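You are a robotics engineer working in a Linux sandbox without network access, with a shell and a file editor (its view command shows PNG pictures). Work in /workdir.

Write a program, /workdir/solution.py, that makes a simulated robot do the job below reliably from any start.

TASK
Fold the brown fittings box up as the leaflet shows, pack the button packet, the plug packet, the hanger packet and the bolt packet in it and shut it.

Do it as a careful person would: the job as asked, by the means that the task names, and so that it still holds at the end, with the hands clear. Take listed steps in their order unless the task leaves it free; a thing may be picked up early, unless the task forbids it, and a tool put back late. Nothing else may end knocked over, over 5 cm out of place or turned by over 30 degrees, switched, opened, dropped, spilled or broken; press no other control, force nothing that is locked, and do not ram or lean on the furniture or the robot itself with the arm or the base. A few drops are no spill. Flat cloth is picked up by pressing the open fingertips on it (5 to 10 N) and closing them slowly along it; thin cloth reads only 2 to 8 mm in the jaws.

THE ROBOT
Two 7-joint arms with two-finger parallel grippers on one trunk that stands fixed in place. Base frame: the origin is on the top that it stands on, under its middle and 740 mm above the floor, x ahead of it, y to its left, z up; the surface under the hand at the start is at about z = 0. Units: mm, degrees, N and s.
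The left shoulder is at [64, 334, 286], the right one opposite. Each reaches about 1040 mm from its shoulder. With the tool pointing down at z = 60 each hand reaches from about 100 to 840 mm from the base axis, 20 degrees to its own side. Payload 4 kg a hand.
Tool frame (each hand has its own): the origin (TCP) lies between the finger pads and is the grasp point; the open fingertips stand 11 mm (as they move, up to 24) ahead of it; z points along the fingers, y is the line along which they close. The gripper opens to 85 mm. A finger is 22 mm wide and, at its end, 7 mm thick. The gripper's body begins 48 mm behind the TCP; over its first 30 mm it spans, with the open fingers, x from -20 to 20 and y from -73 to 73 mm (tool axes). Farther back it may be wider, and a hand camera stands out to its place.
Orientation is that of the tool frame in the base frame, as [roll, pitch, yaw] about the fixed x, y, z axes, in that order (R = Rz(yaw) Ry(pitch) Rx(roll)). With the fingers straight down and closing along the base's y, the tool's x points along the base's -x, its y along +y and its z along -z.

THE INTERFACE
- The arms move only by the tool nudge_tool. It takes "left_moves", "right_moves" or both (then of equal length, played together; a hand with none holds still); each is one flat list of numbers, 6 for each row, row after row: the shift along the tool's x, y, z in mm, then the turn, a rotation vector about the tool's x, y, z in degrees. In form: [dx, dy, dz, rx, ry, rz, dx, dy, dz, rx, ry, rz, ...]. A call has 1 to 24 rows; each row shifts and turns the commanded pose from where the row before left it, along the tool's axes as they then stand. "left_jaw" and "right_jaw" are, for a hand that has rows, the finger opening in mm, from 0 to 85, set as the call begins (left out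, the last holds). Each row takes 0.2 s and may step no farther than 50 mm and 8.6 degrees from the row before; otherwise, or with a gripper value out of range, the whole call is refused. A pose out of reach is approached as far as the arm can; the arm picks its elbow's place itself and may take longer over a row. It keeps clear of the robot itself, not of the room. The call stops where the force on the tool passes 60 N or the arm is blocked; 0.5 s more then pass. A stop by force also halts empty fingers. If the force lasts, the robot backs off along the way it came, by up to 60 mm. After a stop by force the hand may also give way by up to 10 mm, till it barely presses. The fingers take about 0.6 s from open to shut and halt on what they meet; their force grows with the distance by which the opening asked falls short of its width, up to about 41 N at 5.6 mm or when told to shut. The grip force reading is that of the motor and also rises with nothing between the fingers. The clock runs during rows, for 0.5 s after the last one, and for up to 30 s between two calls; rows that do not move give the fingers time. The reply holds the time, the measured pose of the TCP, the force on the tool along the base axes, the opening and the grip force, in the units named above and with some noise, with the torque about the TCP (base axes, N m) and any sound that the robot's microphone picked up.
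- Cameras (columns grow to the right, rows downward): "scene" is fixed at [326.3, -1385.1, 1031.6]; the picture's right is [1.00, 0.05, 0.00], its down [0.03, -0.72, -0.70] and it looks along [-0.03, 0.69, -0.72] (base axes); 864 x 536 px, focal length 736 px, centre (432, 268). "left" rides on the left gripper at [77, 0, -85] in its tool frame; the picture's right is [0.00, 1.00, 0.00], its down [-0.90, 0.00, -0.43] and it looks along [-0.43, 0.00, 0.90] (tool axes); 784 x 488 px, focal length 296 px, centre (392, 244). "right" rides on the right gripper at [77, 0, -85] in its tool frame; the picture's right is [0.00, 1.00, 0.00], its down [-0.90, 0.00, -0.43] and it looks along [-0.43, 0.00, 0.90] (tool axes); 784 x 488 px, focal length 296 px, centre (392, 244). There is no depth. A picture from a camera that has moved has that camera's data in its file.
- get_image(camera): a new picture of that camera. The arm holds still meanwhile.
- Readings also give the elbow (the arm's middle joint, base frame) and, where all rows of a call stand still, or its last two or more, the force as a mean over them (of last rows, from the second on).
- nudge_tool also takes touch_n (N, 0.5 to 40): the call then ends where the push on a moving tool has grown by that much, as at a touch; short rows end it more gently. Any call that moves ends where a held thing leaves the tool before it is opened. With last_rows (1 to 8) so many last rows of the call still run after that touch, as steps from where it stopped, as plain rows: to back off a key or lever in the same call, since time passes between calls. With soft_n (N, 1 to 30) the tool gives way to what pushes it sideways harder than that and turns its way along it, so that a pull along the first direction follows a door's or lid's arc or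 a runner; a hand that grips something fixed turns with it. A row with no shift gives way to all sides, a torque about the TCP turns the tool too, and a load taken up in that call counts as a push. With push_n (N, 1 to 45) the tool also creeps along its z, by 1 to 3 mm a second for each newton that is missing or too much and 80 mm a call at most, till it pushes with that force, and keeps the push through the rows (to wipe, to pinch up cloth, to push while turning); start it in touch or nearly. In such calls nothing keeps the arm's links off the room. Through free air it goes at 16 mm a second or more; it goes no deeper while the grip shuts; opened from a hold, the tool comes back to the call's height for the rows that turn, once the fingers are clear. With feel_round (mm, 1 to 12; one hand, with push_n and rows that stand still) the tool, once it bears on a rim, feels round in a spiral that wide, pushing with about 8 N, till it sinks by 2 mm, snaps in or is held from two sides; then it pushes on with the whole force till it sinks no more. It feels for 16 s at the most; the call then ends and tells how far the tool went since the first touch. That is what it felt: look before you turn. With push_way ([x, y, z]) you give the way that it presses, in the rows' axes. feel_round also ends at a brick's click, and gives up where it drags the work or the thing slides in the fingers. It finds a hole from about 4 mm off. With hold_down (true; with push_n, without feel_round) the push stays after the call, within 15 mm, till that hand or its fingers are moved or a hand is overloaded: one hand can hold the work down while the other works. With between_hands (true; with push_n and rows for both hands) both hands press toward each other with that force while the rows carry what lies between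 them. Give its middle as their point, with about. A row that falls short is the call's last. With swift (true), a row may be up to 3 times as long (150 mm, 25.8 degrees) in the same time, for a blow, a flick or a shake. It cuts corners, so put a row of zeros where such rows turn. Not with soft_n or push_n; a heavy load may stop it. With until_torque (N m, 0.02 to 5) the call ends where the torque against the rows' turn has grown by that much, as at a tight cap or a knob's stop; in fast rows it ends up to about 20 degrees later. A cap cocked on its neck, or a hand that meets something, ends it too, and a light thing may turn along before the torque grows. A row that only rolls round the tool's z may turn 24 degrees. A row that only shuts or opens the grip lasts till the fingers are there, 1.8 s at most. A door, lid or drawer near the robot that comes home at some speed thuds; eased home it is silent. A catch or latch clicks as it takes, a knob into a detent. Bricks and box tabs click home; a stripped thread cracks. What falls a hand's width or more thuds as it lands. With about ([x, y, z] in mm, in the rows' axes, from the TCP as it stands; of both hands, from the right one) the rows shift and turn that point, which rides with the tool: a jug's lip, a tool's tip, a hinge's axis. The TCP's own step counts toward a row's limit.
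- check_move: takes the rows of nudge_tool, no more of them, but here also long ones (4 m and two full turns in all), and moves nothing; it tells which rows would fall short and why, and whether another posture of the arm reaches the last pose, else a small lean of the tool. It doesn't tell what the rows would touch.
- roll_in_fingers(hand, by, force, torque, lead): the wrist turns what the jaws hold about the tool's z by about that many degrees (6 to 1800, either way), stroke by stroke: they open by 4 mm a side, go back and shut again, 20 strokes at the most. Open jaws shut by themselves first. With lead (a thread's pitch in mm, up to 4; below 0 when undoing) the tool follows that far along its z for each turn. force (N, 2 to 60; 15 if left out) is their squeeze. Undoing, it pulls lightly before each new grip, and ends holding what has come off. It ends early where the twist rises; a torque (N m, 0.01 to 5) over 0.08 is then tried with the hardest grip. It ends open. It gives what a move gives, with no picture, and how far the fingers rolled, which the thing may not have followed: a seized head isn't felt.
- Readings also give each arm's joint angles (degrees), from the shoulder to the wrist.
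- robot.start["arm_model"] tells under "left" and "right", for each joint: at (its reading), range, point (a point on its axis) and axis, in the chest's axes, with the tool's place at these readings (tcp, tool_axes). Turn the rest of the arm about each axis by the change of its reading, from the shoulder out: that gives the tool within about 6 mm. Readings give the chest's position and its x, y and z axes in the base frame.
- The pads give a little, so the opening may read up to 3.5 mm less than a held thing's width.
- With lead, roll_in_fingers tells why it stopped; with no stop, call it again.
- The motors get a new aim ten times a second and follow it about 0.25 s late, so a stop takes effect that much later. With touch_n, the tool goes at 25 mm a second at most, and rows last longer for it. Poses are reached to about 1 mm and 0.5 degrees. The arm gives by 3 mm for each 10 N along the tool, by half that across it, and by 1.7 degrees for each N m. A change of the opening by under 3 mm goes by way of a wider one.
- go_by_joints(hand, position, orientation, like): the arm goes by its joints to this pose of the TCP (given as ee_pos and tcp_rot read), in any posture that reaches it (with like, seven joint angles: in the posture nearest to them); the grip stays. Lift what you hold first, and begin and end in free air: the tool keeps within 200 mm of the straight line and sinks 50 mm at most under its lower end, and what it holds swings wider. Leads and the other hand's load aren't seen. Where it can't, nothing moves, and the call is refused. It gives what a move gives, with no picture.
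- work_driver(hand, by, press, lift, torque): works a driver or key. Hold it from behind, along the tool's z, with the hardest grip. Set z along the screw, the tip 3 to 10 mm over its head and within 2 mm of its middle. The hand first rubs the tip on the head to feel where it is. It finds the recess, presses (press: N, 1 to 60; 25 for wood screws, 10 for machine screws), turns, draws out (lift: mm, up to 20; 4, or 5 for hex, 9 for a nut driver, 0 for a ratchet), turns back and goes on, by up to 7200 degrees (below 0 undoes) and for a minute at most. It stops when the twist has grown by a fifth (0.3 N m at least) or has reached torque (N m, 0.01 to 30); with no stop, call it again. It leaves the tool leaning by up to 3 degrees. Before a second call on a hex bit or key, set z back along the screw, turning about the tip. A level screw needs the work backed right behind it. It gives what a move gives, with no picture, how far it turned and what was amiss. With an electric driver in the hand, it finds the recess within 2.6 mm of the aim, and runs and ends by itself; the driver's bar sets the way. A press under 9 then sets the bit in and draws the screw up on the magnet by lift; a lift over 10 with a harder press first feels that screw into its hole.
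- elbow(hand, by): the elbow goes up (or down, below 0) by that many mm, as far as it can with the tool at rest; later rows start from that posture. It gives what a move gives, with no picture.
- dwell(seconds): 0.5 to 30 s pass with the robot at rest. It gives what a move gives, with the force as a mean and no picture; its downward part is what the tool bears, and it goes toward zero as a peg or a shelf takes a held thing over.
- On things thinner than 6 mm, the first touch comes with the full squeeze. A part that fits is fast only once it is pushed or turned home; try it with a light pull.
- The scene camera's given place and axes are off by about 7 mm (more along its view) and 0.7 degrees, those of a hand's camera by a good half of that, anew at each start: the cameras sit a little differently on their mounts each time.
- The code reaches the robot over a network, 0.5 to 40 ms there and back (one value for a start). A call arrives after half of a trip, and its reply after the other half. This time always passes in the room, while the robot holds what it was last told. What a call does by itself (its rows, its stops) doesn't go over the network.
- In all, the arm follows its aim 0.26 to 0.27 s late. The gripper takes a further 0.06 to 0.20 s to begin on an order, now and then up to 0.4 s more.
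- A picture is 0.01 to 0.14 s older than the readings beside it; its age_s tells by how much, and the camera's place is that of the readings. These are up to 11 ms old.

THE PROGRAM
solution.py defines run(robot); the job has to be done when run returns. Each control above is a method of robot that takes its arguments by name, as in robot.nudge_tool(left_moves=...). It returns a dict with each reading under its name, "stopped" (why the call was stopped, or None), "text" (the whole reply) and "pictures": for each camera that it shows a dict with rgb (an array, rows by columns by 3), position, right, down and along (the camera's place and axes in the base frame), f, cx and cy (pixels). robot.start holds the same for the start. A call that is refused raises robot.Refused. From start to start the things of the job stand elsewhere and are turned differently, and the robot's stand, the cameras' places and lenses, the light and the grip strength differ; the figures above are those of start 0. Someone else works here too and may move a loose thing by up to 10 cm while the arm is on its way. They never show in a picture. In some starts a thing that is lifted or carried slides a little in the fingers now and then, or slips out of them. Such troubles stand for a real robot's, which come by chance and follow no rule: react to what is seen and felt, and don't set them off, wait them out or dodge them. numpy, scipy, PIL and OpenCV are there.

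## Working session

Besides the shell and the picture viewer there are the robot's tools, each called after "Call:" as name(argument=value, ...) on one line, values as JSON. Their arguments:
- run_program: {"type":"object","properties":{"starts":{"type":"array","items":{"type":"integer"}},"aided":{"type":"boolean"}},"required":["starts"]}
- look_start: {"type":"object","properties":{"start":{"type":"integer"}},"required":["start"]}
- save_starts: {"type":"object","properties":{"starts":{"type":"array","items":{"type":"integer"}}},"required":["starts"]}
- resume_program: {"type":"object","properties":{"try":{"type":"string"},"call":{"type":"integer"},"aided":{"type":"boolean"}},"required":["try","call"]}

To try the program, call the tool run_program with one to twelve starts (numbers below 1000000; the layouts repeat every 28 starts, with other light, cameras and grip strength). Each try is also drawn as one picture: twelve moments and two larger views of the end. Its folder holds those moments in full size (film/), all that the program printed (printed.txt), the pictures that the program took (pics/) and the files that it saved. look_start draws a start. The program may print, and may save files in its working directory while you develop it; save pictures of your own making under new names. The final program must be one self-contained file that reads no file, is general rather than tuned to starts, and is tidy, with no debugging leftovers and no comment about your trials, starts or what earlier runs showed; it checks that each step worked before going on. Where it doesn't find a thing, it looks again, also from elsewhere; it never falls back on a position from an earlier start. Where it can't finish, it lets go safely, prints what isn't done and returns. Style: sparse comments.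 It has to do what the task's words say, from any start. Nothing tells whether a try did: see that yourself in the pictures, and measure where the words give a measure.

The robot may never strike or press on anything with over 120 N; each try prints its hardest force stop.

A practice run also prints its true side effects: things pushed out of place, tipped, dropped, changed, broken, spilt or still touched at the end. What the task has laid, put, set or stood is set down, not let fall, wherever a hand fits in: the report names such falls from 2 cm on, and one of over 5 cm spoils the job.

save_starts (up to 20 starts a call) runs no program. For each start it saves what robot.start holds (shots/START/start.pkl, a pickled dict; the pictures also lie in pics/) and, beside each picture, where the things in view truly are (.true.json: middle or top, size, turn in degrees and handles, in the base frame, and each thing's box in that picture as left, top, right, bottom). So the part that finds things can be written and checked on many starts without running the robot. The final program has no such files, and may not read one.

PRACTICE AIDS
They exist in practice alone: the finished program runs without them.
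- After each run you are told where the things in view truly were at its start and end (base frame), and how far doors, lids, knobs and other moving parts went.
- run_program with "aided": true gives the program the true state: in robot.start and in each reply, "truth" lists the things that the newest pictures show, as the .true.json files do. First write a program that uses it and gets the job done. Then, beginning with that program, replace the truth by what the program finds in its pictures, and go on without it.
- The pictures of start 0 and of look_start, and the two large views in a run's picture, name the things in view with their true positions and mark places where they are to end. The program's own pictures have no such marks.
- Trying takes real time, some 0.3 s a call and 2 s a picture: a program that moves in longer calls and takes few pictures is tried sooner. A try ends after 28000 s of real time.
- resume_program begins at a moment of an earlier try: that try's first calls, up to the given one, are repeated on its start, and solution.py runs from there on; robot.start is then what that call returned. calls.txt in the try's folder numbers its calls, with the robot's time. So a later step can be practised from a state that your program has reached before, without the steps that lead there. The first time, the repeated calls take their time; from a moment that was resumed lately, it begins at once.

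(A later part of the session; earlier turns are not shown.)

Call:
run_program(starts=[2,10,12,16,20,22,23,26,37,41,46,49], aided=true)

```text
start 2: the program ran to its end; ended at 1296 s after 692 calls; force stops 1, the hardest at 60 N; side effects: none; picture: runs/061_start2/film.png
truly, at the start (base frame, mm): brown fittings box middle [236.0, -152.0, 2.0], turned 152.0 degrees; button packet middle [270.0, 302.0, 10.0], turned -57.0 degrees; brown fittings box inside top [235.0, -154.0, 3.0], turned 152.0 degrees; plug packet middle [281.0, 190.0, 9.0], turned 1.0 degrees; hanger packet middle [172.0, 316.0, 9.0], turned -15.0 degrees; bolt packet middle [109.0, 144.0, 9.0], turned 80.0 degrees; brown fittings box left front ear middle [387.0, -111.0, 2.0], turned to -0.0 degrees (shut 90.0, open 0.0); brown fittings box inner wall middle [316.0, -5.0, 2.0], turned to -0.0 degrees (shut 90.0, open 0.0); brown fittings box wall top middle [302.0, -31.0, 2.0], turned to -0.0 degrees (shut 90.0, open 0.0); brown fittings box front wall middle [288.0, -57.0, 2.0], turned to -0.0 degrees (shut 90.0, open 0.0); brown fittings box left side middle [336.0, -206.0, 2.0], turned to -0.0 degrees (shut 90.0, open 0.0); brown fittings box right front ear middle [188.0, -4.0, 2.0], turned to -0.0 degrees (shut 90.0, open 0.0); brown fittings box right side middle [137.0, -98.0, 2.0], turned to -0.0 degrees (shut 90.0, open 0.0); brown fittings box left back ear middle [284.0, -301.0, 2.0], turned to 0.0 degrees (shut 90.0, open 0.0); brown fittings box back wall middle [185.0, -247.0, 2.0], turned to -0.0 degrees (shut 90.0, open 0.0); brown fittings box right back ear middle [86.0, -193.0, 2.0], turned to 0.0 degrees (shut 90.0, open 0.0)
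truly, at the end (base frame, mm): brown fittings box middle [252.0, 112.0, 2.0], turned -179.0 degrees; button packet middle [288.0, 75.0, 13.0], turned 0.0 degrees; plug packet middle [212.0, 75.0, 12.0], turned 1.0 degrees; hanger packet middle [285.0, 136.0, 12.0], turned 0.0 degrees; brown fittings box wall top middle [251.0, 191.0, 55.0], turned to 78.4 degrees (shut 90.0, open 0.0); brown fittings box lid middle [252.0, 105.0, 53.0], turned to 93.1 degrees (shut 90.0, open 0.0); brown fittings box front wall middle [251.0, 194.0, 28.0], turned to 89.6 degrees (shut 90.0, open 0.0); brown fittings box inner wall middle [251.0, 187.0, 30.0], turned to 100.7 degrees (shut 90.0, open 0.0); brown fittings box lid flap middle [251.0, 182.0, 30.0], turned to 86.7 degrees (shut 90.0, open 0.0); brown fittings box left front ear middle [308.0, 191.0, 28.0], turned to 89.6 degrees (shut 90.0, open 0.0); brown fittings box left lid wing middle [334.0, 109.0, 33.0], turned to 89.9 degrees (shut 90.0, open 0.0); brown fittings box back wall middle [253.0, 30.0, 28.0], turned to 87.7 degrees (shut 90.0, open 0.0); brown fittings box left side middle [339.0, 113.0, 28.0], turned to 89.4 degrees (shut 90.0, open 0.0); brown fittings box left back ear middle [311.0, 35.0, 28.0], turned to 89.8 degrees (shut 90.0, open 0.0); brown fittings box right back ear middle [196.0, 33.0, 28.0], turned to 89.8 degrees (shut 90.0, open 0.0); brown fittings box right side middle [165.0, 111.0, 28.0], turned to 89.4 degrees (shut 90.0, open 0.0)
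truly, parts that move: brown fittings box left front ear turns from 90 (shut) to 0 (open) degrees: -0 at the start, -0 to 134 on the way, 89.6 at the end; brown fittings box inner wall turns from 90 (shut) to 0 (open) degrees: -0 at the start, -0 to 110.5 on the way, 100.7 at the end; brown fittings box wall top turns from 90 (shut) to 0 (open) degrees: -0 at the start, -0 to 97.3 on the way, 78.4 at the end; brown fittings box front wall turns from 90 (shut) to 0 (open) degrees: -0 at the start, -0 to 91.1 on the way, 89.6 at the end; brown fittings box left side turns from 90 (shut) to 0 (open) degrees: -0 at the start, -0 to 134.1 on the way, 89.4 at the end; brown fittings box right front ear turns from 90 (shut) to 0 (open) degrees: -0 at the start, -1.2 to 128.8 on the way, 89.6 at the end; brown fittings box right side turns from 90 (shut) to 0 (open) degrees: -0 at the start, -0 to 134.9 on the way, 89.4 at the end; brown fittings box left back ear turns from 90 (shut) to 0 (open) degrees: 0 at the start, -0.2 to 137.1 on the way, 89.8 at the end
Trying again: stopped in row 12 (right hand): the force on the tool passed its limit at 60 N (the readings are from after the stop); the commanded pose is now the measured one

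start 10: the program ran to its end; ended at 1216 s after 635 calls; force stops 0; side effects: none; picture: runs/061_start10/film.png
truly, at the start (base frame, mm): brown fittings box middle [221.0, -134.0, 2.0], turned -158.0 degrees; brown fittings box inside top [221.0, -136.0, 3.0], turned -158.0 degrees; plug packet middle [128.0, 113.0, 9.0], turned -112.0 degrees; hanger packet middle [248.0, 146.0, 9.0], turned 22.0 degrees; bolt packet middle [14.0, 116.0, 9.0], turned -116.0 degrees; brown fittings box left back ear middle [365.0, -193.0, 2.0], turned to 0.0 degrees (shut 90.0, open 0.0); brown fittings box left side middle [326.0, -92.0, 2.0], turned to 0.0 degrees (shut 90.0, open 0.0); brown fittings box left lid wing middle [395.0, -296.0, 2.0], turned to 0.0 degrees (shut 90.0, open 0.0); brown fittings box left front ear middle [286.0, 8.0, 2.0], turned to -0.0 degrees (shut 90.0, open 0.0); brown fittings box back wall middle [260.0, -235.0, 2.0], turned to -0.0 degrees (shut 90.0, open 0.0); brown fittings box lid middle [298.0, -331.0, 2.0], turned to -0.0 degrees (shut 90.0, open 0.0); brown fittings box front wall middle [181.0, -33.0, 2.0], turned to -0.0 degrees (shut 90.0, open 0.0); brown fittings box wall top middle [170.0, -5.0, 2.0], turned to -0.0 degrees (shut 90.0, open 0.0); brown fittings box lid flap middle [334.0, -422.0, 2.0], turned to 0.0 degrees (shut 90.0, open 0.0); brown fittings box inner wall middle [159.0, 22.0, 2.0], turned to -0.0 degrees (shut 90.0, open 0.0); brown fittings box right back ear middle [155.0, -275.0, 2.0], turned to 0.0 degrees (shut 90.0, open 0.0)
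truly, at the end (base frame, mm): brown fittings box middle [240.0, 152.0, 2.0], turned -179.0 degrees; button packet middle [277.0, 120.0, 13.0], turned -179.0 degrees; plug packet middle [204.0, 117.0, 12.0], turned -178.0 degrees; hanger packet middle [274.0, 178.0, 12.0], turned -179.0 degrees; bolt packet middle [199.0, 177.0, 12.0], turned -180.0 degrees; brown fittings box lid middle [240.0, 145.0, 53.0], turned to 93.1 degrees (shut 90.0, open 0.0); brown fittings box wall top middle [239.0, 231.0, 55.0], turned to 87.2 degrees (shut 90.0, open 0.0); brown fittings box front wall middle [239.0, 234.0, 28.0], turned to 89.5 degrees (shut 90.0, open 0.0); brown fittings box inner wall middle [239.0, 227.0, 29.0], turned to 92.0 degrees (shut 90.0, open 0.0); brown fittings box lid flap middle [239.0, 222.0, 30.0], turned to 86.7 degrees (shut 90.0, open 0.0); brown fittings box left front ear middle [296.0, 231.0, 28.0], turned to 89.6 degrees (shut 90.0, open 0.0); brown fittings box left lid wing middle [322.0, 149.0, 33.0], turned to 90.8 degrees (shut 90.0, open 0.0); brown fittings box back wall middle [242.0, 69.0, 28.0], turned to 87.7 degrees (shut 90.0, open 0.0); brown fittings box left side middle [327.0, 153.0, 28.0], turned to 89.4 degrees (shut 90.0, open 0.0); brown fittings box left back ear middle [299.0, 75.0, 28.0], turned to 89.5 degrees (shut 90.0, open 0.0); brown fittings box right side middle [154.0, 151.0, 28.0], turned to 89.4 degrees (shut 90.0, open 0.0)
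truly, parts that move: brown fittings box left back ear turns from 90 (shut) to 0 (open) degrees: 0 at the start, -0.2 to 142.6 on the way, 89.5 at the end; brown fittings box left side turns from 90 (shut) to 0 (open) degrees: 0 at the start, 0 to 134.3 on the way, 89.4 at the end; brown fittings box left lid wing turns from 90 (shut) to 0 (open) degrees: 0 at the start, 0 to 157.4 on the way, 90.8 at the end; brown fittings box left front ear turns from 90 (shut) to 0 (open) degrees: -0 at the start, -0.2 to 130.6 on the way, 89.6 at the end; brown fittings box back wall turns from 90 (shut) to 0 (open) degrees: -0 at the start, -0.8 to 90.5 on the way, 87.7 at the end; brown fittings box lid turns from 90 (shut) to 0 (open) degrees: -0 at the start, -3.8 to 93.1 on the way, 93.1 at the end; brown fittings box front wall turns from 90 (shut) to 0 (open) degrees: -0 at the start, -0 to 90.8 on the way, 89.5 at the end; brown fittings box wall top turns from 90 (shut) to 0 (open) degrees: -0 at the start, -0.1 to 98.2 on the way, 87.2 at the end

start 12: the program ran to its end; ended at 1296 s after 661 calls; force stops 0; side effects: none; picture: runs/061_start12/film.png
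truly, at the start (base frame, mm): brown fittings box middle [239.0, -396.0, 2.0], turned 56.0 degrees; button packet middle [519.0, -648.0, 10.0], turned 167.0 degrees; plug packet middle [516.0, -516.0, 9.0], turned 142.0 degrees; hanger packet middle [645.0, -544.0, 9.0], turned -87.0 degrees; bolt packet middle [380.0, -697.0, 9.0], turned 44.0 degrees; box leaflet middle [471.0, -169.0, 133.0], turned -47.0 degrees; brown fittings box inner wall middle [379.0, -489.0, 2.0], turned to -0.0 degrees (shut 90.0, open 0.0); brown fittings box wall top middle [354.0, -473.0, 2.0], turned to -0.0 degrees (shut 90.0, open 0.0); brown fittings box left front ear middle [266.0, -550.0, 2.0], turned to -0.0 degrees (shut 90.0, open 0.0); brown fittings box right side middle [302.0, -302.0, 2.0], turned to -0.0 degrees (shut 90.0, open 0.0); brown fittings box front wall middle [329.0, -456.0, 2.0], turned to -0.0 degrees (shut 90.0, open 0.0); brown fittings box right front ear middle [391.0, -362.0, 2.0], turned to -0.0 degrees (shut 90.0, open 0.0); brown fittings box right back ear middle [212.0, -243.0, 2.0], turned to 0.0 degrees (shut 90.0, open 0.0); brown fittings box left side middle [176.0, -490.0, 2.0], turned to -0.0 degrees (shut 90.0, open 0.0); brown fittings box right lid wing middle [117.0, -192.0, 2.0], turned to 0.0 degrees (shut 90.0, open 0.0)
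truly, at the end (base frame, mm): brown fittings box middle [399.0, -423.0, 2.0], turned 166.0 degrees; button packet middle [426.0, -472.0, 13.0], turned -12.0 degrees; brown fittings box inside top [399.0, -425.0, 3.0], turned 166.0 degrees; plug packet middle [354.0, -449.0, 12.0], turned -13.0 degrees; hanger packet middle [438.0, -410.0, 12.0], turned 166.0 degrees; bolt packet middle [366.0, -390.0, 12.0], turned -14.0 degrees; brown fittings box lid middle [397.0, -430.0, 54.0], turned to 92.4 degrees (shut 90.0, open 0.0); brown fittings box wall top middle [418.0, -347.0, 55.0], turned to 83.8 degrees (shut 90.0, open 0.0); brown fittings box front wall middle [419.0, -344.0, 28.0], turned to 89.5 degrees (shut 90.0, open 0.0); brown fittings box lid flap middle [416.0, -355.0, 32.0], turned to 87.3 degrees (shut 90.0, open 0.0); brown fittings box inner wall middle [417.0, -351.0, 29.0], turned to 95.3 degrees (shut 90.0, open 0.0); box leaflet middle [471.0, -169.0, 133.0], turned -47.0 degrees; brown fittings box right front ear middle [362.0, -334.0, 28.0], turned to 89.6 degrees (shut 90.0, open 0.0); brown fittings box back wall middle [379.0, -504.0, 28.0], turned to 87.6 degrees (shut 90.0, open 0.0); brown fittings box right lid wing middle [319.0, -408.0, 34.0], turned to 92.3 degrees (shut 90.0, open 0.0); brown fittings box left lid wing middle [478.0, -447.0, 34.0], turned to 90.5 degrees (shut 90.0, open 0.0)
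truly, parts that move: brown fittings box inner wall turns from 90 (shut) to 0 (open) degrees: -0 at the start, -0 to 108.7 on the way, 95.3 at the end; brown fittings box wall top turns from 90 (shut) to 0 (open) degrees: -0 at the start, -0 to 98.1 on the way, 83.8 at the end; brown fittings box left front ear turns from 90 (shut) to 0 (open) degrees: -0 at the start, -1 to 135.9 on the way, 89.6 at the end; brown fittings box right side turns from 90 (shut) to 0 (open) degrees: -0 at the start, -0 to 135.1 on the way, 89.3 at the end; brown fittings box front wall turns from 90 (shut) to 0 (open) degrees: -0 at the start, -0 to 90.7 on the way, 89.5 at the end; brown fittings box right front ear turns from 90 (shut) to 0 (open) degrees: -0 at the start, -1.6 to 130.4 on the way, 89.6 at the end; brown fittings box right back ear turns from 90 (shut) to 0 (open) degrees: 0 at the start, -1.5 to 143.1 on the way, 89.5 at the end; brown fittings box left side turns from 90 (shut) to 0 (open) degrees: -0 at the start, -0 to 134.8 on the way, 89.3 at the end
Trying again: the hanger packet isn't between the fingers

start 16: the program ran to its end; ended at 1417 s after 764 calls; force stops 0; side effects: none; picture: runs/061_start16/film.png
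truly, at the start (base frame, mm): brown fittings box middle [247.0, -395.0, 2.0], turned 58.0 degrees; button packet middle [612.0, -643.0, 10.0], turned 72.0 degrees; brown fittings box inside top [246.0, -394.0, 3.0], turned 58.0 degrees; plug packet middle [532.0, -599.0, 9.0], turned 32.0 degrees; hanger packet middle [567.0, -444.0, 9.0], turned 151.0 degrees; bolt packet middle [383.0, -638.0, 9.0], turned 138.0 degrees; box leaflet middle [439.0, -140.0, 133.0], turned -36.0 degrees; brown fittings box inner wall middle [390.0, -483.0, 2.0], turned to -0.0 degrees (shut 90.0, open 0.0); brown fittings box wall top middle [365.0, -468.0, 2.0], turned to -0.0 degrees (shut 90.0, open 0.0); brown fittings box front wall middle [340.0, -452.0, 2.0], turned to -0.0 degrees (shut 90.0, open 0.0); brown fittings box right front ear middle [398.0, -355.0, 2.0], turned to -0.0 degrees (shut 90.0, open 0.0); brown fittings box left front ear middle [280.0, -548.0, 2.0], turned to -0.0 degrees (shut 90.0, open 0.0); brown fittings box right side middle [307.0, -299.0, 2.0], turned to -0.0 degrees (shut 90.0, open 0.0); brown fittings box left side middle [188.0, -492.0, 2.0], turned to -0.0 degrees (shut 90.0, open 0.0)
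truly, at the end (base frame, mm): brown fittings box middle [366.0, -498.0, 2.0], turned 148.0 degrees; button packet middle [377.0, -545.0, 13.0], turned -31.0 degrees; brown fittings box inside top [366.0, -499.0, 3.0], turned 148.0 degrees; plug packet middle [347.0, 166.0, 9.0], turned 180.0 degrees; hanger packet middle [413.0, -495.0, 12.0], turned -32.0 degrees; bolt packet middle [347.0, -455.0, 12.0], turned -32.0 degrees; brown fittings box left side middle [440.0, -543.0, 28.0], turned to 90.0 degrees (shut 90.0, open 0.0); brown fittings box left front ear middle [456.0, -461.0, 28.0], turned to 89.6 degrees (shut 90.0, open 0.0); brown fittings box left back ear middle [372.0, -598.0, 28.0], turned to 82.2 degrees (shut 90.0, open 0.0); brown fittings box wall top middle [408.0, -431.0, 55.0], turned to 82.3 degrees (shut 90.0, open 0.0); brown fittings box inner wall middle [406.0, -434.0, 29.0], turned to 96.9 degrees (shut 90.0, open 0.0); brown fittings box front wall middle [409.0, -428.0, 28.0], turned to 89.5 degrees (shut 90.0, open 0.0); brown fittings box back wall middle [310.0, -589.0, 9.0], turned to 16.7 degrees (shut 90.0, open 0.0); brown fittings box right back ear middle [274.0, -538.0, 28.0], turned to 81.8 degrees (shut 90.0, open 0.0); brown fittings box right side middle [293.0, -452.0, 28.0], turned to 89.3 degrees (shut 90.0, open 0.0); brown fittings box left lid wing middle [329.0, -715.0, 57.0], turned to 90.8 degrees (shut 90.0, open 0.0)
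truly, parts that move: brown fittings box inner wall turns from 90 (shut) to 0 (open) degrees: -0 at the start, -0 to 107.7 on the way, 96.9 at the end; brown fittings box wall top turns from 90 (shut) to 0 (open) degrees: -0 at the start, -0 to 97.2 on the way, 82.3 at the end; brown fittings box front wall turns from 90 (shut) to 0 (open) degrees: -0 at the start, -0 to 90.7 on the way, 89.5 at the end; brown fittings box right front ear turns from 90 (shut) to 0 (open) degrees: -0 at the start, -0.3 to 132.4 on the way, 89.6 at the end; brown fittings box left front ear turns from 90 (shut) to 0 (open) degrees: -0 at the start, -0.2 to 135.3 on the way, 89.6 at the end; brown fittings box right side turns from 90 (shut) to 0 (open) degrees: -0 at the start, -0 to 134.3 on the way, 89.3 at the end; brown fittings box left side turns from 90 (shut) to 0 (open) degrees: -0 at the start, -0 to 134.2 on the way, 90 at the end; brown fittings box left back ear turns from 90 (shut) to 0 (open) degrees: 0 at the start, -0.3 to 141.1 on the way, 82.2 at the end
Trying again: the plug packet isn't between the fingers
Trying again: the right arm found no way
Trying again: the right arm found no way
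Trying again: the right arm found no way
Trying again: the right arm found no way
Trying again: the right arm found no way

start 20: the program ran to its end; ended at 1575 s after 754 calls; force stops 0; side effects: none; picture: runs/061_start20/film.png
truly, at the start (base frame, mm): brown fittings box middle [138.0, -178.0, 2.0], turned 31.0 degrees; button packet middle [474.0, -481.0, 10.0], turned -165.0 degrees; brown fittings box inside top [137.0, -177.0, 3.0], turned 31.0 degrees; plug packet middle [270.0, -378.0, 9.0], turned 96.0 degrees; hanger packet middle [323.0, -519.0, 9.0], turned -90.0 degrees; bolt packet middle [375.0, -425.0, 9.0], turned 96.0 degrees; box leaflet middle [354.0, -17.0, 133.0], turned -56.0 degrees; brown fittings box inner wall middle [225.0, -321.0, 2.0], turned to -0.0 degrees (shut 90.0, open 0.0); brown fittings box wall top middle [210.0, -296.0, 2.0], turned to -0.0 degrees (shut 90.0, open 0.0); brown fittings box front wall middle [194.0, -271.0, 2.0], turned to -0.0 degrees (shut 90.0, open 0.0); brown fittings box right front ear middle [291.0, -212.0, 2.0], turned to -0.0 degrees (shut 90.0, open 0.0)
truly, at the end (base frame, mm): brown fittings box middle [396.0, -406.0, 2.0], turned -179.0 degrees; button packet middle [436.0, -442.0, 13.0], turned -178.0 degrees; brown fittings box inside top [396.0, -408.0, 3.0], turned -179.0 degrees; plug packet middle [357.0, -440.0, 12.0], turned -179.0 degrees; hanger packet middle [429.0, -381.0, 12.0], turned -179.0 degrees; bolt packet middle [356.0, -382.0, 12.0], turned 1.0 degrees; brown fittings box lid middle [397.0, -413.0, 53.0], turned to 93.7 degrees (shut 90.0, open 0.0); brown fittings box wall top middle [396.0, -328.0, 55.0], turned to 86.0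 degrees (shut 90.0, open 0.0); brown fittings box front wall middle [395.0, -325.0, 28.0], turned to 89.5 degrees (shut 90.0, open 0.0); brown fittings box inner wall middle [396.0, -332.0, 29.0], turned to 93.2 degrees (shut 90.0, open 0.0); brown fittings box lid flap middle [396.0, -336.0, 29.0], turned to 86.1 degrees (shut 90.0, open 0.0); brown fittings box right front ear middle [338.0, -329.0, 28.0], turned to 89.6 degrees (shut 90.0, open 0.0); brown fittings box back wall middle [397.0, -489.0, 28.0], turned to 87.7 degrees (shut 90.0, open 0.0); brown fittings box right lid wing middle [316.0, -412.0, 32.0], turned to 93.5 degrees (shut 90.0, open 0.0); brown fittings box left lid wing middle [479.0, -410.0, 32.0], turned to 89.8 degrees (shut 90.0, open 0.0); brown fittings box right back ear middle [340.0, -485.0, 28.0], turned to 89.5 degrees (shut 90.0, open 0.0)
truly, parts that move: brown fittings box inner wall turns from 90 (shut) to 0 (open) degrees: -0 at the start, -0 to 108.8 on the way, 93.2 at the end; brown fittings box wall top turns from 90 (shut) to 0 (open) degrees: -0 at the start, -0 to 97.9 on the way, 86 at the end; brown fittings box front wall turns from 90 (shut) to 0 (open) degrees: -0 at the start, -0 to 90.6 on the way, 89.5 at the end; brown fittings box right front ear turns from 90 (shut) to 0 (open) degrees: -0 at the start, -0.2 to 135.4 on the way, 89.6 at the end; brown fittings box right side turns from 90 (shut) to 0 (open) degrees: -0 at the start, -0 to 134.2 on the way, 89.5 at the end; brown fittings box right back ear turns from 90 (shut) to 0 (open) degrees: 0 at the start, -0.2 to 139.4 on the way, 89.5 at the end; brown fittings box left front ear turns from 90 (shut) to 0 (open) degrees: -0 at the start, -1 to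 132.4 on the way, 89.6 at the end; brown fittings box left side turns from 90 (shut) to 0 (open) degrees: -0 at the start, -0 to 134.7 on the way, 89.5 at the end

start 22: the program ran to its end; ended at 1725 s after 846 calls; force stops 1, the hardest at 60 N; side effects: none; picture: runs/061_start22/film.png
truly, at the start (base frame, mm): brown fittings box middle [59.0, -159.0, 2.0], turned -177.0 degrees; button packet middle [209.0, 189.0, 10.0], turned -116.0 degrees; brown fittings box inside top [59.0, -161.0, 3.0], turned -177.0 degrees; plug packet middle [129.0, 163.0, 9.0], turned -84.0 degrees; hanger packet middle [9.0, 156.0, 9.0], turned -57.0 degrees; bolt packet middle [226.0, 73.0, 9.0], turned 127.0 degrees; brown fittings box left front ear middle [168.0, -47.0, 2.0], turned to -0.0 degrees (shut 90.0, open 0.0); brown fittings box left side middle [172.0, -155.0, 2.0], turned to -0.0 degrees (shut 90.0, open 0.0); brown fittings box left back ear middle [177.0, -262.0, 2.0], turned to 0.0 degrees (shut 90.0, open 0.0); brown fittings box wall top middle [53.0, -21.0, 2.0], turned to -0.0 degrees (shut 90.0, open 0.0); brown fittings box front wall middle [55.0, -51.0, 2.0], turned to -0.0 degrees (shut 90.0, open 0.0); brown fittings box inner wall middle [52.0, 8.0, 2.0], turned to -0.0 degrees (shut 90.0, open 0.0)
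truly, at the end (base frame, mm): brown fittings box middle [237.0, 163.0, 2.0], turned -178.0 degrees; button packet middle [273.0, 124.0, 13.0], turned 2.0 degrees; plug packet middle [199.0, 126.0, 12.0], turned -178.0 degrees; brown fittings box lid middle [237.0, 156.0, 55.0], turned to 92.4 degrees (shut 90.0, open 0.0); brown fittings box wall top middle [234.0, 242.0, 55.0], turned to 83.6 degrees (shut 90.0, open 0.0); brown fittings box front wall middle [234.0, 245.0, 28.0], turned to 89.5 degrees (shut 90.0, open 0.0); brown fittings box lid flap middle [235.0, 234.0, 32.0], turned to 87.4 degrees (shut 90.0, open 0.0); brown fittings box inner wall middle [235.0, 238.0, 29.0], turned to 95.5 degrees (shut 90.0, open 0.0); brown fittings box left front ear middle [292.0, 244.0, 28.0], turned to 89.6 degrees (shut 90.0, open 0.0); brown fittings box left lid wing middle [319.0, 163.0, 34.0], turned to 89.6 degrees (shut 90.0, open 0.0); brown fittings box back wall middle [240.0, 81.0, 28.0], turned to 87.6 degrees (shut 90.0, open 0.0); brown fittings box left side middle [324.0, 166.0, 28.0], turned to 89.3 degrees (shut 90.0, open 0.0); brown fittings box left back ear middle [297.0, 87.0, 28.0], turned to 89.6 degrees (shut 90.0, open 0.0); brown fittings box right side middle [150.0, 160.0, 28.0], turned to 89.3 degrees (shut 90.0, open 0.0); brown fittings box right back ear middle [182.0, 83.0, 28.0], turned to 89.6 degrees (shut 90.0, open 0.0)
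truly, parts that move: brown fittings box left front ear turns from 90 (shut) to 0 (open) degrees: -0 at the start, -0 to 134.5 on the way, 89.6 at the end; brown fittings box left side turns from 90 (shut) to 0 (open) degrees: -0 at the start, -0 to 134 on the way, 89.3 at the end; brown fittings box left back ear turns from 90 (shut) to 0 (open) degrees: 0 at the start, -0.2 to 139 on the way, 89.6 at the end; brown fittings box wall top turns from 90 (shut) to 0 (open) degrees: -0 at the start, -0 to 97.1 on the way, 83.6 at the end; brown fittings box front wall turns from 90 (shut) to 0 (open) degrees: -0 at the start, -0 to 90.7 on the way, 89.5 at the end; brown fittings box inner wall turns from 90 (shut) to 0 (open) degrees: -0 at the start, -0 to 110.3 on the way, 95.5 at the end; brown fittings box right side turns from 90 (shut) to 0 (open) degrees: -0 at the start, -0 to 134.2 on the way, 89.3 at the end; brown fittings box back wall turns from 90 (shut) to 0 (open) degrees: -0 at the start, -0.3 to 90.5 on the way, 87.6 at the end
Trying again: stopped in row 1 (right hand): the force on the tool passed its limit at 60 N (the readings are from after the stop); the commanded pose is now the measured one
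Trying again: the box isn't where it was

start 23: the program ran to its end; ended at 1356 s after 668 calls; force stops 0; side effects: none; picture: runs/061_start23/film.png
truly, at the start (base frame, mm): brown fittings box middle [88.0, 160.0, 2.0], turned -9.0 degrees; button packet middle [249.0, -212.0, 10.0], turned 18.0 degrees; brown fittings box inside top [89.0, 162.0, 3.0], turned -9.0 degrees; plug packet middle [186.0, -61.0, 9.0], turned 123.0 degrees; hanger packet middle [85.0, -139.0, 9.0], turned 99.0 degrees; bolt packet middle [0.0, -161.0, 9.0], turned 123.0 degrees; box leaflet middle [452.0, 125.0, 133.0], turned -92.0 degrees; brown fittings box right side middle [200.0, 142.0, 2.0], turned to -0.0 degrees (shut 90.0, open 0.0); brown fittings box right back ear middle [217.0, 248.0, 2.0], turned to 0.0 degrees (shut 90.0, open 0.0); brown fittings box right front ear middle [182.0, 36.0, 2.0], turned to -0.0 degrees (shut 90.0, open 0.0)
truly, at the end (base frame, mm): brown fittings box middle [220.0, -150.0, 2.0], turned -140.0 degrees; button packet middle [275.0, -153.0, 13.0], turned -140.0 degrees; brown fittings box inside top [221.0, -151.0, 3.0], turned -140.0 degrees; plug packet middle [214.0, -204.0, 12.0], turned 40.0 degrees; hanger packet middle [235.0, -107.0, 12.0], turned -140.0 degrees; bolt packet middle [174.0, -158.0, 12.0], turned 40.0 degrees; brown fittings box lid middle [225.0, -155.0, 56.0], turned to 91.3 degrees (shut 90.0, open 0.0); brown fittings box wall top middle [170.0, -89.0, 55.0], turned to 85.4 degrees (shut 90.0, open 0.0); brown fittings box lid flap middle [175.0, -96.0, 35.0], turned to 88.3 degrees (shut 90.0, open 0.0); brown fittings box front wall middle [168.0, -87.0, 28.0], turned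 to 89.5 degrees (shut 90.0, open 0.0); brown fittings box inner wall middle [172.0, -92.0, 29.0], turned to 93.8 degrees (shut 90.0, open 0.0); brown fittings box right front ear middle [126.0, -126.0, 28.0], turned to 89.6 degrees (shut 90.0, open 0.0); brown fittings box back wall middle [273.0, -213.0, 28.0], turned to 87.5 degrees (shut 90.0, open 0.0); brown fittings box right lid wing middle [160.0, -205.0, 36.0], turned to 90.8 degrees (shut 90.0, open 0.0); brown fittings box left lid wing middle [285.0, -100.0, 36.0], turned to 90.1 degrees (shut 90.0, open 0.0); brown fittings box right back ear middle [227.0, -247.0, 28.0], turned to 89.5 degrees (shut 90.0, open 0.0)
truly, parts that move: brown fittings box right side turns from 90 (shut) to 0 (open) degrees: -0 at the start, -0 to 134.4 on the way, 89.2 at the end; brown fittings box right back ear turns from 90 (shut) to 0 (open) degrees: 0 at the start, -0.4 to 141.5 on the way, 89.5 at the end; brown fittings box right front ear turns from 90 (shut) to 0 (open) degrees: -0 at the start, -0.4 to 128.5 on the way, 89.6 at the end; brown fittings box inner wall turns from 90 (shut) to 0 (open) degrees: -0 at the start, -0 to 108.6 on the way, 93.8 at the end; brown fittings box wall top turns from 90 (shut) to 0 (open) degrees: -0 at the start, -0 to 98.1 on the way, 85.4 at the end; brown fittings box front wall turns from 90 (shut) to 0 (open) degrees: -0 at the start, -0 to 91.1 on the way, 89.5 at the end; brown fittings box left front ear turns from 90 (shut) to 0 (open) degrees: -0 at the start, -0 to 131.7 on the way, 89.6 at the end; brown fittings box left side turns from 90 (shut) to 0 (open) degrees: -0 at the start, -0 to 132.4 on the way, 89.2 at the end

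start 26: the program ran to its end; ended at 1252 s after 632 calls; force stops 0; side effects: none; picture: runs/061_start26/film.png
truly, at the start (base frame, mm): brown fittings box middle [249.0, -397.0, 2.0], turned 26.0 degrees; button packet middle [530.0, -722.0, 10.0], turned 124.0 degrees; brown fittings box inside top [248.0, -396.0, 3.0], turned 26.0 degrees; plug packet middle [521.0, -513.0, 9.0], turned -147.0 degrees; hanger packet middle [518.0, -406.0, 9.0], turned -155.0 degrees; bolt packet middle [435.0, -638.0, 9.0], turned 145.0 degrees; box leaflet middle [437.0, -85.0, 133.0], turned -38.0 degrees; brown fittings box right front ear middle [397.0, -445.0, 2.0], turned to -0.0 degrees (shut 90.0, open 0.0); brown fittings box right side middle [351.0, -348.0, 2.0], turned to -0.0 degrees (shut 90.0, open 0.0); brown fittings box front wall middle [296.0, -495.0, 2.0], turned to -0.0 degrees (shut 90.0, open 0.0); brown fittings box wall top middle [309.0, -522.0, 2.0], turned to -0.0 degrees (shut 90.0, open 0.0); brown fittings box inner wall middle [322.0, -548.0, 2.0], turned to -0.0 degrees (shut 90.0, open 0.0); brown fittings box right back ear middle [303.0, -251.0, 2.0], turned to 0.0 degrees (shut 90.0, open 0.0); brown fittings box left front ear middle [194.0, -544.0, 2.0], turned to -0.0 degrees (shut 90.0, open 0.0); brown fittings box back wall middle [201.0, -300.0, 2.0], turned to -0.0 degrees (shut 90.0, open 0.0); brown fittings box left side middle [147.0, -447.0, 2.0], turned to -0.0 degrees (shut 90.0, open 0.0)
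truly, at the end (base frame, mm): brown fittings box middle [409.0, -348.0, 2.0], turned 166.0 degrees; button packet middle [437.0, -394.0, 13.0], turned 167.0 degrees; brown fittings box inside top [408.0, -350.0, 3.0], turned 166.0 degrees; plug packet middle [364.0, -374.0, 12.0], turned 167.0 degrees; hanger packet middle [451.0, -334.0, 12.0], turned 166.0 degrees; bolt packet middle [375.0, -313.0, 12.0], turned -14.0 degrees; brown fittings box lid middle [407.0, -355.0, 55.0], turned to 92.0 degrees (shut 90.0, open 0.0); brown fittings box wall top middle [428.0, -272.0, 55.0], turned to 85.9 degrees (shut 90.0, open 0.0); brown fittings box front wall middle [429.0, -269.0, 28.0], turned to 89.5 degrees (shut 90.0, open 0.0); brown fittings box lid flap middle [426.0, -280.0, 33.0], turned to 87.7 degrees (shut 90.0, open 0.0); brown fittings box inner wall middle [427.0, -276.0, 29.0], turned to 93.3 degrees (shut 90.0, open 0.0); box leaflet middle [437.0, -85.0, 133.0], turned -38.0 degrees; brown fittings box right front ear middle [372.0, -258.0, 28.0], turned to 89.6 degrees (shut 90.0, open 0.0); brown fittings box back wall middle [388.0, -428.0, 28.0], turned to 87.6 degrees (shut 90.0, open 0.0); brown fittings box right lid wing middle [328.0, -331.0, 35.0], turned to 90.3 degrees (shut 90.0, open 0.0); brown fittings box left lid wing middle [487.0, -372.0, 35.0], turned to 91.8 degrees (shut 90.0, open 0.0)
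truly, parts that move: brown fittings box right front ear turns from 90 (shut) to 0 (open) degrees: -0 at the start, -0.2 to 131.6 on the way, 89.6 at the end; brown fittings box right side turns from 90 (shut) to 0 (open) degrees: -0 at the start, -0 to 134.1 on the way, 89.3 at the end; brown fittings box front wall turns from 90 (shut) to 0 (open) degrees: -0 at the start, -0 to 90.7 on the way, 89.5 at the end; brown fittings box wall top turns from 90 (shut) to 0 (open) degrees: -0 at the start, -0.1 to 97.9 on the way, 85.9 at the end; brown fittings box inner wall turns from 90 (shut) to 0 (open) degrees: -0 at the start, -0 to 108.5 on the way, 93.3 at the end; brown fittings box right back ear turns from 90 (shut) to 0 (open) degrees: 0 at the start, -0.4 to 141.9 on the way, 89.5 at the end; brown fittings box left front ear turns from 90 (shut) to 0 (open) degrees: -0 at the start, -2.6 to 131.7 on the way, 89.6 at the end; brown fittings box back wall turns from 90 (shut) to 0 (open) degrees: -0 at the start, -0.3 to 90.5 on the way, 87.6 at the end

start 37: the program ran to its end; ended at 1549 s after 767 calls; force stops 0; side effects: none; picture: runs/061_start37/film.png
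truly, at the start (base frame, mm): brown fittings box middle [48.0, 144.0, 2.0], turned -3.0 degrees; button packet middle [114.0, -142.0, 10.0], turned 100.0 degrees; plug packet middle [234.0, -38.0, 9.0], turned -117.0 degrees; bolt packet middle [21.0, -161.0, 9.0], turned -28.0 degrees; box leaflet middle [401.0, 238.0, 133.0], turned -85.0 degrees; brown fittings box right side middle [161.0, 138.0, 2.0], turned to -0.0 degrees (shut 90.0, open 0.0); brown fittings box right back ear middle [166.0, 246.0, 2.0], turned to 0.0 degrees (shut 90.0, open 0.0); brown fittings box right front ear middle [155.0, 31.0, 2.0], turned to -0.0 degrees (shut 90.0, open 0.0); brown fittings box right lid wing middle [161.0, 353.0, 2.0], turned to 0.0 degrees (shut 90.0, open 0.0)
truly, at the end (base frame, mm): brown fittings box middle [199.0, -49.0, 2.0], turned -144.0 degrees; button packet middle [249.0, -55.0, 13.0], turned -144.0 degrees; brown fittings box inside top [200.0, -50.0, 3.0], turned -144.0 degrees; plug packet middle [192.0, -102.0, 12.0], turned 35.0 degrees; hanger packet middle [214.0, -6.0, 12.0], turned 37.0 degrees; bolt packet middle [151.0, -53.0, 12.0], turned 37.0 degrees; brown fittings box lid middle [204.0, -54.0, 55.0], turned to 92.0 degrees (shut 90.0, open 0.0); brown fittings box wall top middle [153.0, 15.0, 55.0], turned to 86.5 degrees (shut 90.0, open 0.0); brown fittings box front wall middle [151.0, 17.0, 28.0], turned to 89.5 degrees (shut 90.0, open 0.0); brown fittings box lid flap middle [158.0, 8.0, 34.0], turned to 87.7 degrees (shut 90.0, open 0.0); brown fittings box inner wall middle [155.0, 11.0, 29.0], turned to 92.7 degrees (shut 90.0, open 0.0); brown fittings box right front ear middle [106.0, -20.0, 28.0], turned to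 89.6 degrees (shut 90.0, open 0.0); brown fittings box back wall middle [248.0, -115.0, 28.0], turned to 87.6 degrees (shut 90.0, open 0.0); brown fittings box right lid wing middle [136.0, -100.0, 35.0], turned to 91.7 degrees (shut 90.0, open 0.0); brown fittings box left lid wing middle [267.0, -3.0, 35.0], turned to 89.8 degrees (shut 90.0, open 0.0); brown fittings box right back ear middle [200.0, -146.0, 28.0], turned to 89.5 degrees (shut 90.0, open 0.0)
truly, parts that move: brown fittings box right side turns from 90 (shut) to 0 (open) degrees: -0 at the start, -0 to 134.2 on the way, 89.3 at the end; brown fittings box right back ear turns from 90 (shut) to 0 (open) degrees: 0 at the start, -0.1 to 139.7 on the way, 89.5 at the end; brown fittings box right front ear turns from 90 (shut) to 0 (open) degrees: -0 at the start, -0.1 to 130.5 on the way, 89.6 at the end; brown fittings box right lid wing turns from 90 (shut) to 0 (open) degrees: 0 at the start, 0 to 157.2 on the way, 91.7 at the end; brown fittings box inner wall turns from 90 (shut) to 0 (open) degrees: -0 at the start, -0 to 107.5 on the way, 92.7 at the end; brown fittings box wall top turns from 90 (shut) to 0 (open) degrees: -0 at the start, -0.1 to 97.9 on the way, 86.5 at the end; brown fittings box front wall turns from 90 (shut) to 0 (open) degrees: -0 at the start, -0 to 90.8 on the way, 89.5 at the end; brown fittings box left front ear turns from 90 (shut) to 0 (open) degrees: -0 at the start, -1.1 to 131.9 on the way, 89.6 at the end
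Trying again: the box isn't where it was
Trying again: the box isn't where it was

start 41: the program ran to its end; ended at 1163 s after 601 calls; force stops 0; side effects: none; picture: runs/061_start41/film.png
truly, at the start (base frame, mm): brown fittings box middle [267.0, -236.0, 2.0], turned 66.0 degrees; button packet middle [317.0, -600.0, 10.0], turned 155.0 degrees; brown fittings box inside top [265.0, -236.0, 3.0], turned 66.0 degrees; hanger packet middle [563.0, -404.0, 9.0], turned 147.0 degrees; bolt packet middle [475.0, -500.0, 9.0], turned -33.0 degrees; box leaflet middle [497.0, -81.0, 133.0], turned -46.0 degrees; brown fittings box left front ear middle [320.0, -383.0, 2.0], turned to -0.0 degrees (shut 90.0, open 0.0); brown fittings box right front ear middle [411.0, -176.0, 2.0], turned to -0.0 degrees (shut 90.0, open 0.0); brown fittings box inner wall middle [420.0, -304.0, 2.0], turned to -0.0 degrees (shut 90.0, open 0.0); brown fittings box wall top middle [393.0, -292.0, 2.0], turned to -0.0 degrees (shut 90.0, open 0.0); brown fittings box right side middle [313.0, -133.0, 2.0], turned to -0.0 degrees (shut 90.0, open 0.0); brown fittings box front wall middle [366.0, -280.0, 2.0], turned to -0.0 degrees (shut 90.0, open 0.0); brown fittings box left side middle [221.0, -340.0, 2.0], turned to -0.0 degrees (shut 90.0, open 0.0)
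truly, at the end (base frame, mm): brown fittings box middle [411.0, -351.0, 2.0], turned 126.0 degrees; button packet middle [405.0, -404.0, 13.0], turned 126.0 degrees; brown fittings box inside top [410.0, -352.0, 3.0], turned 126.0 degrees; plug packet middle [357.0, -345.0, 12.0], turned 125.0 degrees; hanger packet middle [453.0, -370.0, 12.0], turned 126.0 degrees; bolt packet middle [407.0, -305.0, 12.0], turned -54.0 degrees; brown fittings box wall top middle [475.0, -306.0, 55.0], turned to 82.8 degrees (shut 90.0, open 0.0); brown fittings box lid middle [405.0, -355.0, 54.0], turned to 92.5 degrees (shut 90.0, open 0.0); brown fittings box front wall middle [478.0, -304.0, 28.0], turned to 89.5 degrees (shut 90.0, open 0.0); brown fittings box lid flap middle [468.0, -310.0, 32.0], turned to 87.2 degrees (shut 90.0, open 0.0); brown fittings box inner wall middle [472.0, -308.0, 29.0], turned to 96.3 degrees (shut 90.0, open 0.0); brown fittings box right front ear middle [442.0, -259.0, 28.0], turned to 89.6 degrees (shut 90.0, open 0.0); brown fittings box left front ear middle [508.0, -352.0, 28.0], turned to 89.6 degrees (shut 90.0, open 0.0); brown fittings box back wall middle [344.0, -399.0, 28.0], turned to 87.6 degrees (shut 90.0, open 0.0); brown fittings box left lid wing middle [456.0, -420.0, 34.0], turned to 89.8 degrees (shut 90.0, open 0.0); brown fittings box left back ear middle [381.0, -444.0, 28.0], turned to 89.6 degrees (shut 90.0, open 0.0)
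truly, parts that move: brown fittings box left front ear turns from 90 (shut) to 0 (open) degrees: -0 at the start, -0.2 to 133.8 on the way, 89.6 at the end; brown fittings box right front ear turns from 90 (shut) to 0 (open) degrees: -0 at the start, -0 to 131.7 on the way, 89.6 at the end; brown fittings box inner wall turns from 90 (shut) to 0 (open) degrees: -0 at the start, -0 to 108 on the way, 96.3 at the end; brown fittings box wall top turns from 90 (shut) to 0 (open) degrees: -0 at the start, -0.1 to 98.4 on the way, 82.8 at the end; brown fittings box right side turns from 90 (shut) to 0 (open) degrees: -0 at the start, -0 to 132.5 on the way, 88.8 at the end; brown fittings box front wall turns from 90 (shut) to 0 (open) degrees: -0 at the start, -0 to 90.7 on the way, 89.5 at the end; brown fittings box left side turns from 90 (shut) to 0 (open) degrees: -0 at the start, -0 to 134.2 on the way, 89.3 at the end; brown fittings box right back ear turns from 90 (shut) to 0 (open) degrees: 0 at the start, 0 to 139.8 on the way, 89.5 at the end

start 46: the program ran to its end; ended at 1139 s after 581 calls; force stops 0; side effects: none; picture: runs/061_start46/film.png
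truly, at the start (base frame, mm): brown fittings box middle [244.0, -444.0, 2.0], turned 22.0 degrees; button packet middle [529.0, -691.0, 10.0], turned 41.0 degrees; brown fittings box inside top [243.0, -443.0, 3.0], turned 22.0 degrees; plug packet middle [642.0, -603.0, 9.0], turned -114.0 degrees; hanger packet middle [492.0, -330.0, 9.0], turned 92.0 degrees; bolt packet middle [497.0, -475.0, 9.0], turned 57.0 degrees; box leaflet middle [535.0, -115.0, 133.0], turned -37.0 degrees; brown fittings box right front ear middle [389.0, -501.0, 2.0], turned to -0.0 degrees (shut 90.0, open 0.0); brown fittings box inner wall middle [307.0, -599.0, 2.0], turned to -0.0 degrees (shut 90.0, open 0.0); brown fittings box wall top middle [296.0, -572.0, 2.0], turned to -0.0 degrees (shut 90.0, open 0.0); brown fittings box front wall middle [285.0, -544.0, 2.0], turned to -0.0 degrees (shut 90.0, open 0.0); brown fittings box right side middle [349.0, -401.0, 2.0], turned to -0.0 degrees (shut 90.0, open 0.0); brown fittings box left front ear middle [180.0, -586.0, 2.0], turned to -0.0 degrees (shut 90.0, open 0.0); brown fittings box right back ear middle [308.0, -302.0, 2.0], turned to 0.0 degrees (shut 90.0, open 0.0); brown fittings box left side middle [139.0, -487.0, 2.0], turned to -0.0 degrees (shut 90.0, open 0.0); brown fittings box back wall middle [203.0, -344.0, 2.0], turned to -0.0 degrees (shut 90.0, open 0.0)
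truly, at the end (base frame, mm): brown fittings box middle [413.0, -335.0, 2.0], turned 131.0 degrees; button packet middle [406.0, -386.0, 13.0], turned 130.0 degrees; brown fittings box inside top [411.0, -337.0, 3.0], turned 131.0 degrees; plug packet middle [359.0, -331.0, 12.0], turned -49.0 degrees; hanger packet middle [453.0, -346.0, 12.0], turned 132.0 degrees; bolt packet middle [402.0, -289.0, 12.0], turned 131.0 degrees; brown fittings box wall top middle [471.0, -283.0, 55.0], turned to 81.9 degrees (shut 90.0, open 0.0); brown fittings box lid middle [407.0, -340.0, 54.0], turned to 92.4 degrees (shut 90.0, open 0.0); brown fittings box front wall middle [474.0, -281.0, 28.0], turned to 89.5 degrees (shut 90.0, open 0.0); brown fittings box lid flap middle [465.0, -289.0, 32.0], turned to 87.3 degrees (shut 90.0, open 0.0); brown fittings box inner wall middle [469.0, -286.0, 29.0], turned to 97.3 degrees (shut 90.0, open 0.0); brown fittings box right front ear middle [433.0, -240.0, 28.0], turned to 89.6 degrees (shut 90.0, open 0.0); box leaflet middle [535.0, -115.0, 133.0], turned -37.0 degrees; brown fittings box left front ear middle [509.0, -327.0, 28.0], turned to 89.6 degrees (shut 90.0, open 0.0); brown fittings box back wall middle [351.0, -390.0, 28.0], turned to 87.6 degrees (shut 90.0, open 0.0); brown fittings box left lid wing middle [464.0, -399.0, 34.0], turned to 89.9 degrees (shut 90.0, open 0.0)
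truly, parts that move: brown fittings box right front ear turns from 90 (shut) to 0 (open) degrees: -0 at the start, -0.3 to 133.2 on the way, 89.6 at the end; brown fittings box inner wall turns from 90 (shut) to 0 (open) degrees: -0 at the start, -0 to 108.2 on the way, 97.3 at the end; brown fittings box wall top turns from 90 (shut) to 0 (open) degrees: -0 at the start, -0 to 98.1 on the way, 81.9 at the end; brown fittings box front wall turns from 90 (shut) to 0 (open) degrees: -0 at the start, -0 to 90.7 on the way, 89.5 at the end; brown fittings box right side turns from 90 (shut) to 0 (open) degrees: -0 at the start, -0 to 134 on the way, 88.7 at the end; brown fittings box left front ear turns from 90 (shut) to 0 (open) degrees: -0 at the start, -0.2 to 135.6 on the way, 89.6 at the end; brown fittings box right back ear turns from 90 (shut) to 0 (open) degrees: 0 at the start, -0.4 to 140.1 on the way, 89.5 at the end; brown fittings box left side turns from 90 (shut) to 0 (open) degrees: -0 at the start, -0 to 134.3 on the way, 89.3 at the end

start 49: the program ran to its end; ended at 1266 s after 641 calls; force stops 0; side effects: none; picture: runs/061_start49/film.png
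truly, at the start (base frame, mm): brown fittings box middle [263.0, -340.0, 2.0], turned 54.0 degrees; button packet middle [535.0, -631.0, 10.0], turned 23.0 degrees; brown fittings box inside top [262.0, -339.0, 3.0], turned 54.0 degrees; plug packet middle [588.0, -430.0, 9.0], turned 76.0 degrees; hanger packet middle [618.0, -575.0, 9.0], turned -164.0 degrees; bolt packet middle [358.0, -615.0, 9.0], turned 163.0 degrees; box leaflet middle [563.0, -135.0, 133.0], turned -40.0 degrees; brown fittings box inner wall middle [399.0, -438.0, 2.0], turned to -0.0 degrees (shut 90.0, open 0.0); brown fittings box wall top middle [375.0, -421.0, 2.0], turned to -0.0 degrees (shut 90.0, open 0.0); brown fittings box front wall middle [351.0, -403.0, 2.0], turned to -0.0 degrees (shut 90.0, open 0.0); brown fittings box left front ear middle [284.0, -494.0, 2.0], turned to -0.0 degrees (shut 90.0, open 0.0); brown fittings box right front ear middle [417.0, -311.0, 2.0], turned to -0.0 degrees (shut 90.0, open 0.0); brown fittings box right side middle [329.0, -248.0, 2.0], turned to -0.0 degrees (shut 90.0, open 0.0); brown fittings box left side middle [197.0, -431.0, 2.0], turned to -0.0 degrees (shut 90.0, open 0.0)
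truly, at the end (base frame, mm): brown fittings box middle [407.0, -353.0, 2.0], turned 133.0 degrees; button packet middle [403.0, -405.0, 13.0], turned 133.0 degrees; brown fittings box inside top [406.0, -355.0, 3.0], turned 133.0 degrees; plug packet middle [353.0, -350.0, 12.0], turned 133.0 degrees; hanger packet middle [447.0, -362.0, 12.0], turned -46.0 degrees; bolt packet middle [396.0, -308.0, 12.0], turned 133.0 degrees; brown fittings box lid middle [402.0, -358.0, 55.0], turned to 92.1 degrees (shut 90.0, open 0.0); brown fittings box wall top middle [464.0, -299.0, 55.0], turned to 86.3 degrees (shut 90.0, open 0.0); brown fittings box front wall middle [466.0, -297.0, 28.0], turned to 89.5 degrees (shut 90.0, open 0.0); brown fittings box lid flap middle [458.0, -305.0, 33.0], turned to 87.6 degrees (shut 90.0, open 0.0); brown fittings box inner wall middle [461.0, -302.0, 29.0], turned to 93.0 degrees (shut 90.0, open 0.0); brown fittings box right front ear middle [424.0, -258.0, 28.0], turned to 89.6 degrees (shut 90.0, open 0.0); box leaflet middle [563.0, -135.0, 133.0], turned -40.0 degrees; brown fittings box left front ear middle [503.0, -341.0, 28.0], turned to 89.6 degrees (shut 90.0, open 0.0); brown fittings box back wall middle [347.0, -410.0, 28.0], turned to 87.6 degrees (shut 90.0, open 0.0); brown fittings box left lid wing middle [461.0, -416.0, 34.0], turned to 90.1 degrees (shut 90.0, open 0.0)
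truly, parts that move: brown fittings box inner wall turns from 90 (shut) to 0 (open) degrees: -0 at the start, -0 to 108.4 on the way, 93 at the end; brown fittings box wall top turns from 90 (shut) to 0 (open) degrees: -0 at the start, -0.1 to 98 on the way, 86.3 at the end; brown fittings box front wall turns from 90 (shut) to 0 (open) degrees: -0 at the start, -0 to 90.7 on the way, 89.5 at the end; brown fittings box left front ear turns from 90 (shut) to 0 (open) degrees: -0 at the start, -1.1 to 135.1 on the way, 89.6 at the end; brown fittings box right front ear turns from 90 (shut) to 0 (open) degrees: -0 at the start, -0.6 to 131.2 on the way, 89.6 at the end; brown fittings box right side turns from 90 (shut) to 0 (open) degrees: -0 at the start, -0 to 134.5 on the way, 89 at the end; brown fittings box left side turns from 90 (shut) to 0 (open) degrees: -0 at the start, -0 to 134.8 on the way, 89.3 at the end; brown fittings box left back ear turns from 90 (shut) to 0 (open) degrees: 0 at the start, -1.1 to 141.4 on the way, 89.5 at the end
Trying again: the button packet isn't between the fingers
```

```bash
cd /workdir; ./sm 061 | grep -v '^ *$' | tr -s ' \n' ' ' | sed 's/ref\([0-9]*\) /ref\1\n/g'
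```

```text
2 (L2) si si ea ea P mv ea ea fr in wi fl P P mv wi ba !194 FAILED stopped in row 12 (right hand): the force on the tool passed its limit at 60 N call 516 play < move < perform < f ba pa li END t 1295.5 cpu 95 err3.0 sh0.48 ref1
10 (L10) P P si si ea ea mv ea ea fr in wi fl P mv wi ba pa li END t 1216.0 cpu 90 err2.7 sh0.44 ref1
12 (L12) P si mv si ea ea P P mv ea ea fr mv in wi mv wi fl ba mv pa !232 FAILED the hanger packet isn't between the fingers call 580 shift_packet < pack < advance < finish pa li END t 1295.8 cpu 77 err2.5 sh0.35 ref0
16 (L16) P si P mv si ea ea ea P P mv ea fr mv in wi mv wi fl ba mv pa !230 FAILED the plug packet isn't between the fingers call 582 shift_packet < pack < advance < finish pa !267 FAILED the right arm found no way call 684 travel < travel < hover < aim_at_packet mv pa !275 FAILED the right arm found no way call 702 travel < travel < hover < aim_at_packet pa !279 FAILED the right arm found no way call 708 travel < travel < hover < aim_at_packet mv pa !287 FAILED the right arm found no way call 725 travel < travel < hover < aim_at_packet mv pa !295 FAILED the right arm found no way call 742 travel < travel < hover < aim_at_packet mv pa !303 FAILED the right arm found no way call 759 travel < travel < hover < aim_at_packet END t 1417.2 cpu 96 err2.4 sh0.68 ref5
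20 (L20) P P P P drag si mv si ea ea mv ea ea fr in wi mv wi fl ba mv pa li END t 1574.5 cpu 105 err4.1 sh0.57 ref3
22 (L22) P drag si P P P !46 FAILED stopped in row 1 (right hand): the force on the tool passed its limit at 60 N call 149 play < move < grip < shift P mv si ea ea mv ea ea fr mv in !170 FAILED the box isn't where it was call 449 check_box < approach < take_hold < fold in wi fl mv wi ba pa li END t 1725.0 cpu 104 err3.1 sh0.22 ref3
23 (L23) P P drag si P P mv si ea ea mv ea ea fr in wi mv fl wi ba pa li END t 1355.9 cpu 87 err3.0 sh0.3 ref1
26 (L26) P P P si mv si ea ea ea mv ea fr in fl mv wi wi mv ba pa li END t 1251.5 cpu 82 err5.5 sh0.49 ref0
37 (L9) P P si P P mv si ea ea !69 FAILED the box isn't where it was call 225 check_box < approach < take_hold < fold ea !83 FAILED the box isn't where it was call 254 check_box < approach < take_hold < fold ea mv ea ea fr mv in wi mv wi fl ba pa li END t 1548.7 cpu 99 err2.2 sh0.19 ref0
41 (L13) P si P P P mv si ea ea ea ea fr mv in wi fl mv wi ba pa li END t 1162.7 cpu 84 err2.7 sh0.49 ref0
46 (L18) P si P mv si ea ea ea ea fr mv in wi fl mv wi ba pa li END t 1138.8 cpu 83 err3.1 sh0.49 ref0
49 (L21) P si P !27 FAILED the button packet isn't between the fingers call 73 shift_packet < park < advance < finish P P P mv si ea ea mv ea ea fr in wi fl mv wi ba pa li END t 1266.0 cpu 92 err2.3 sh0.61 ref0
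```

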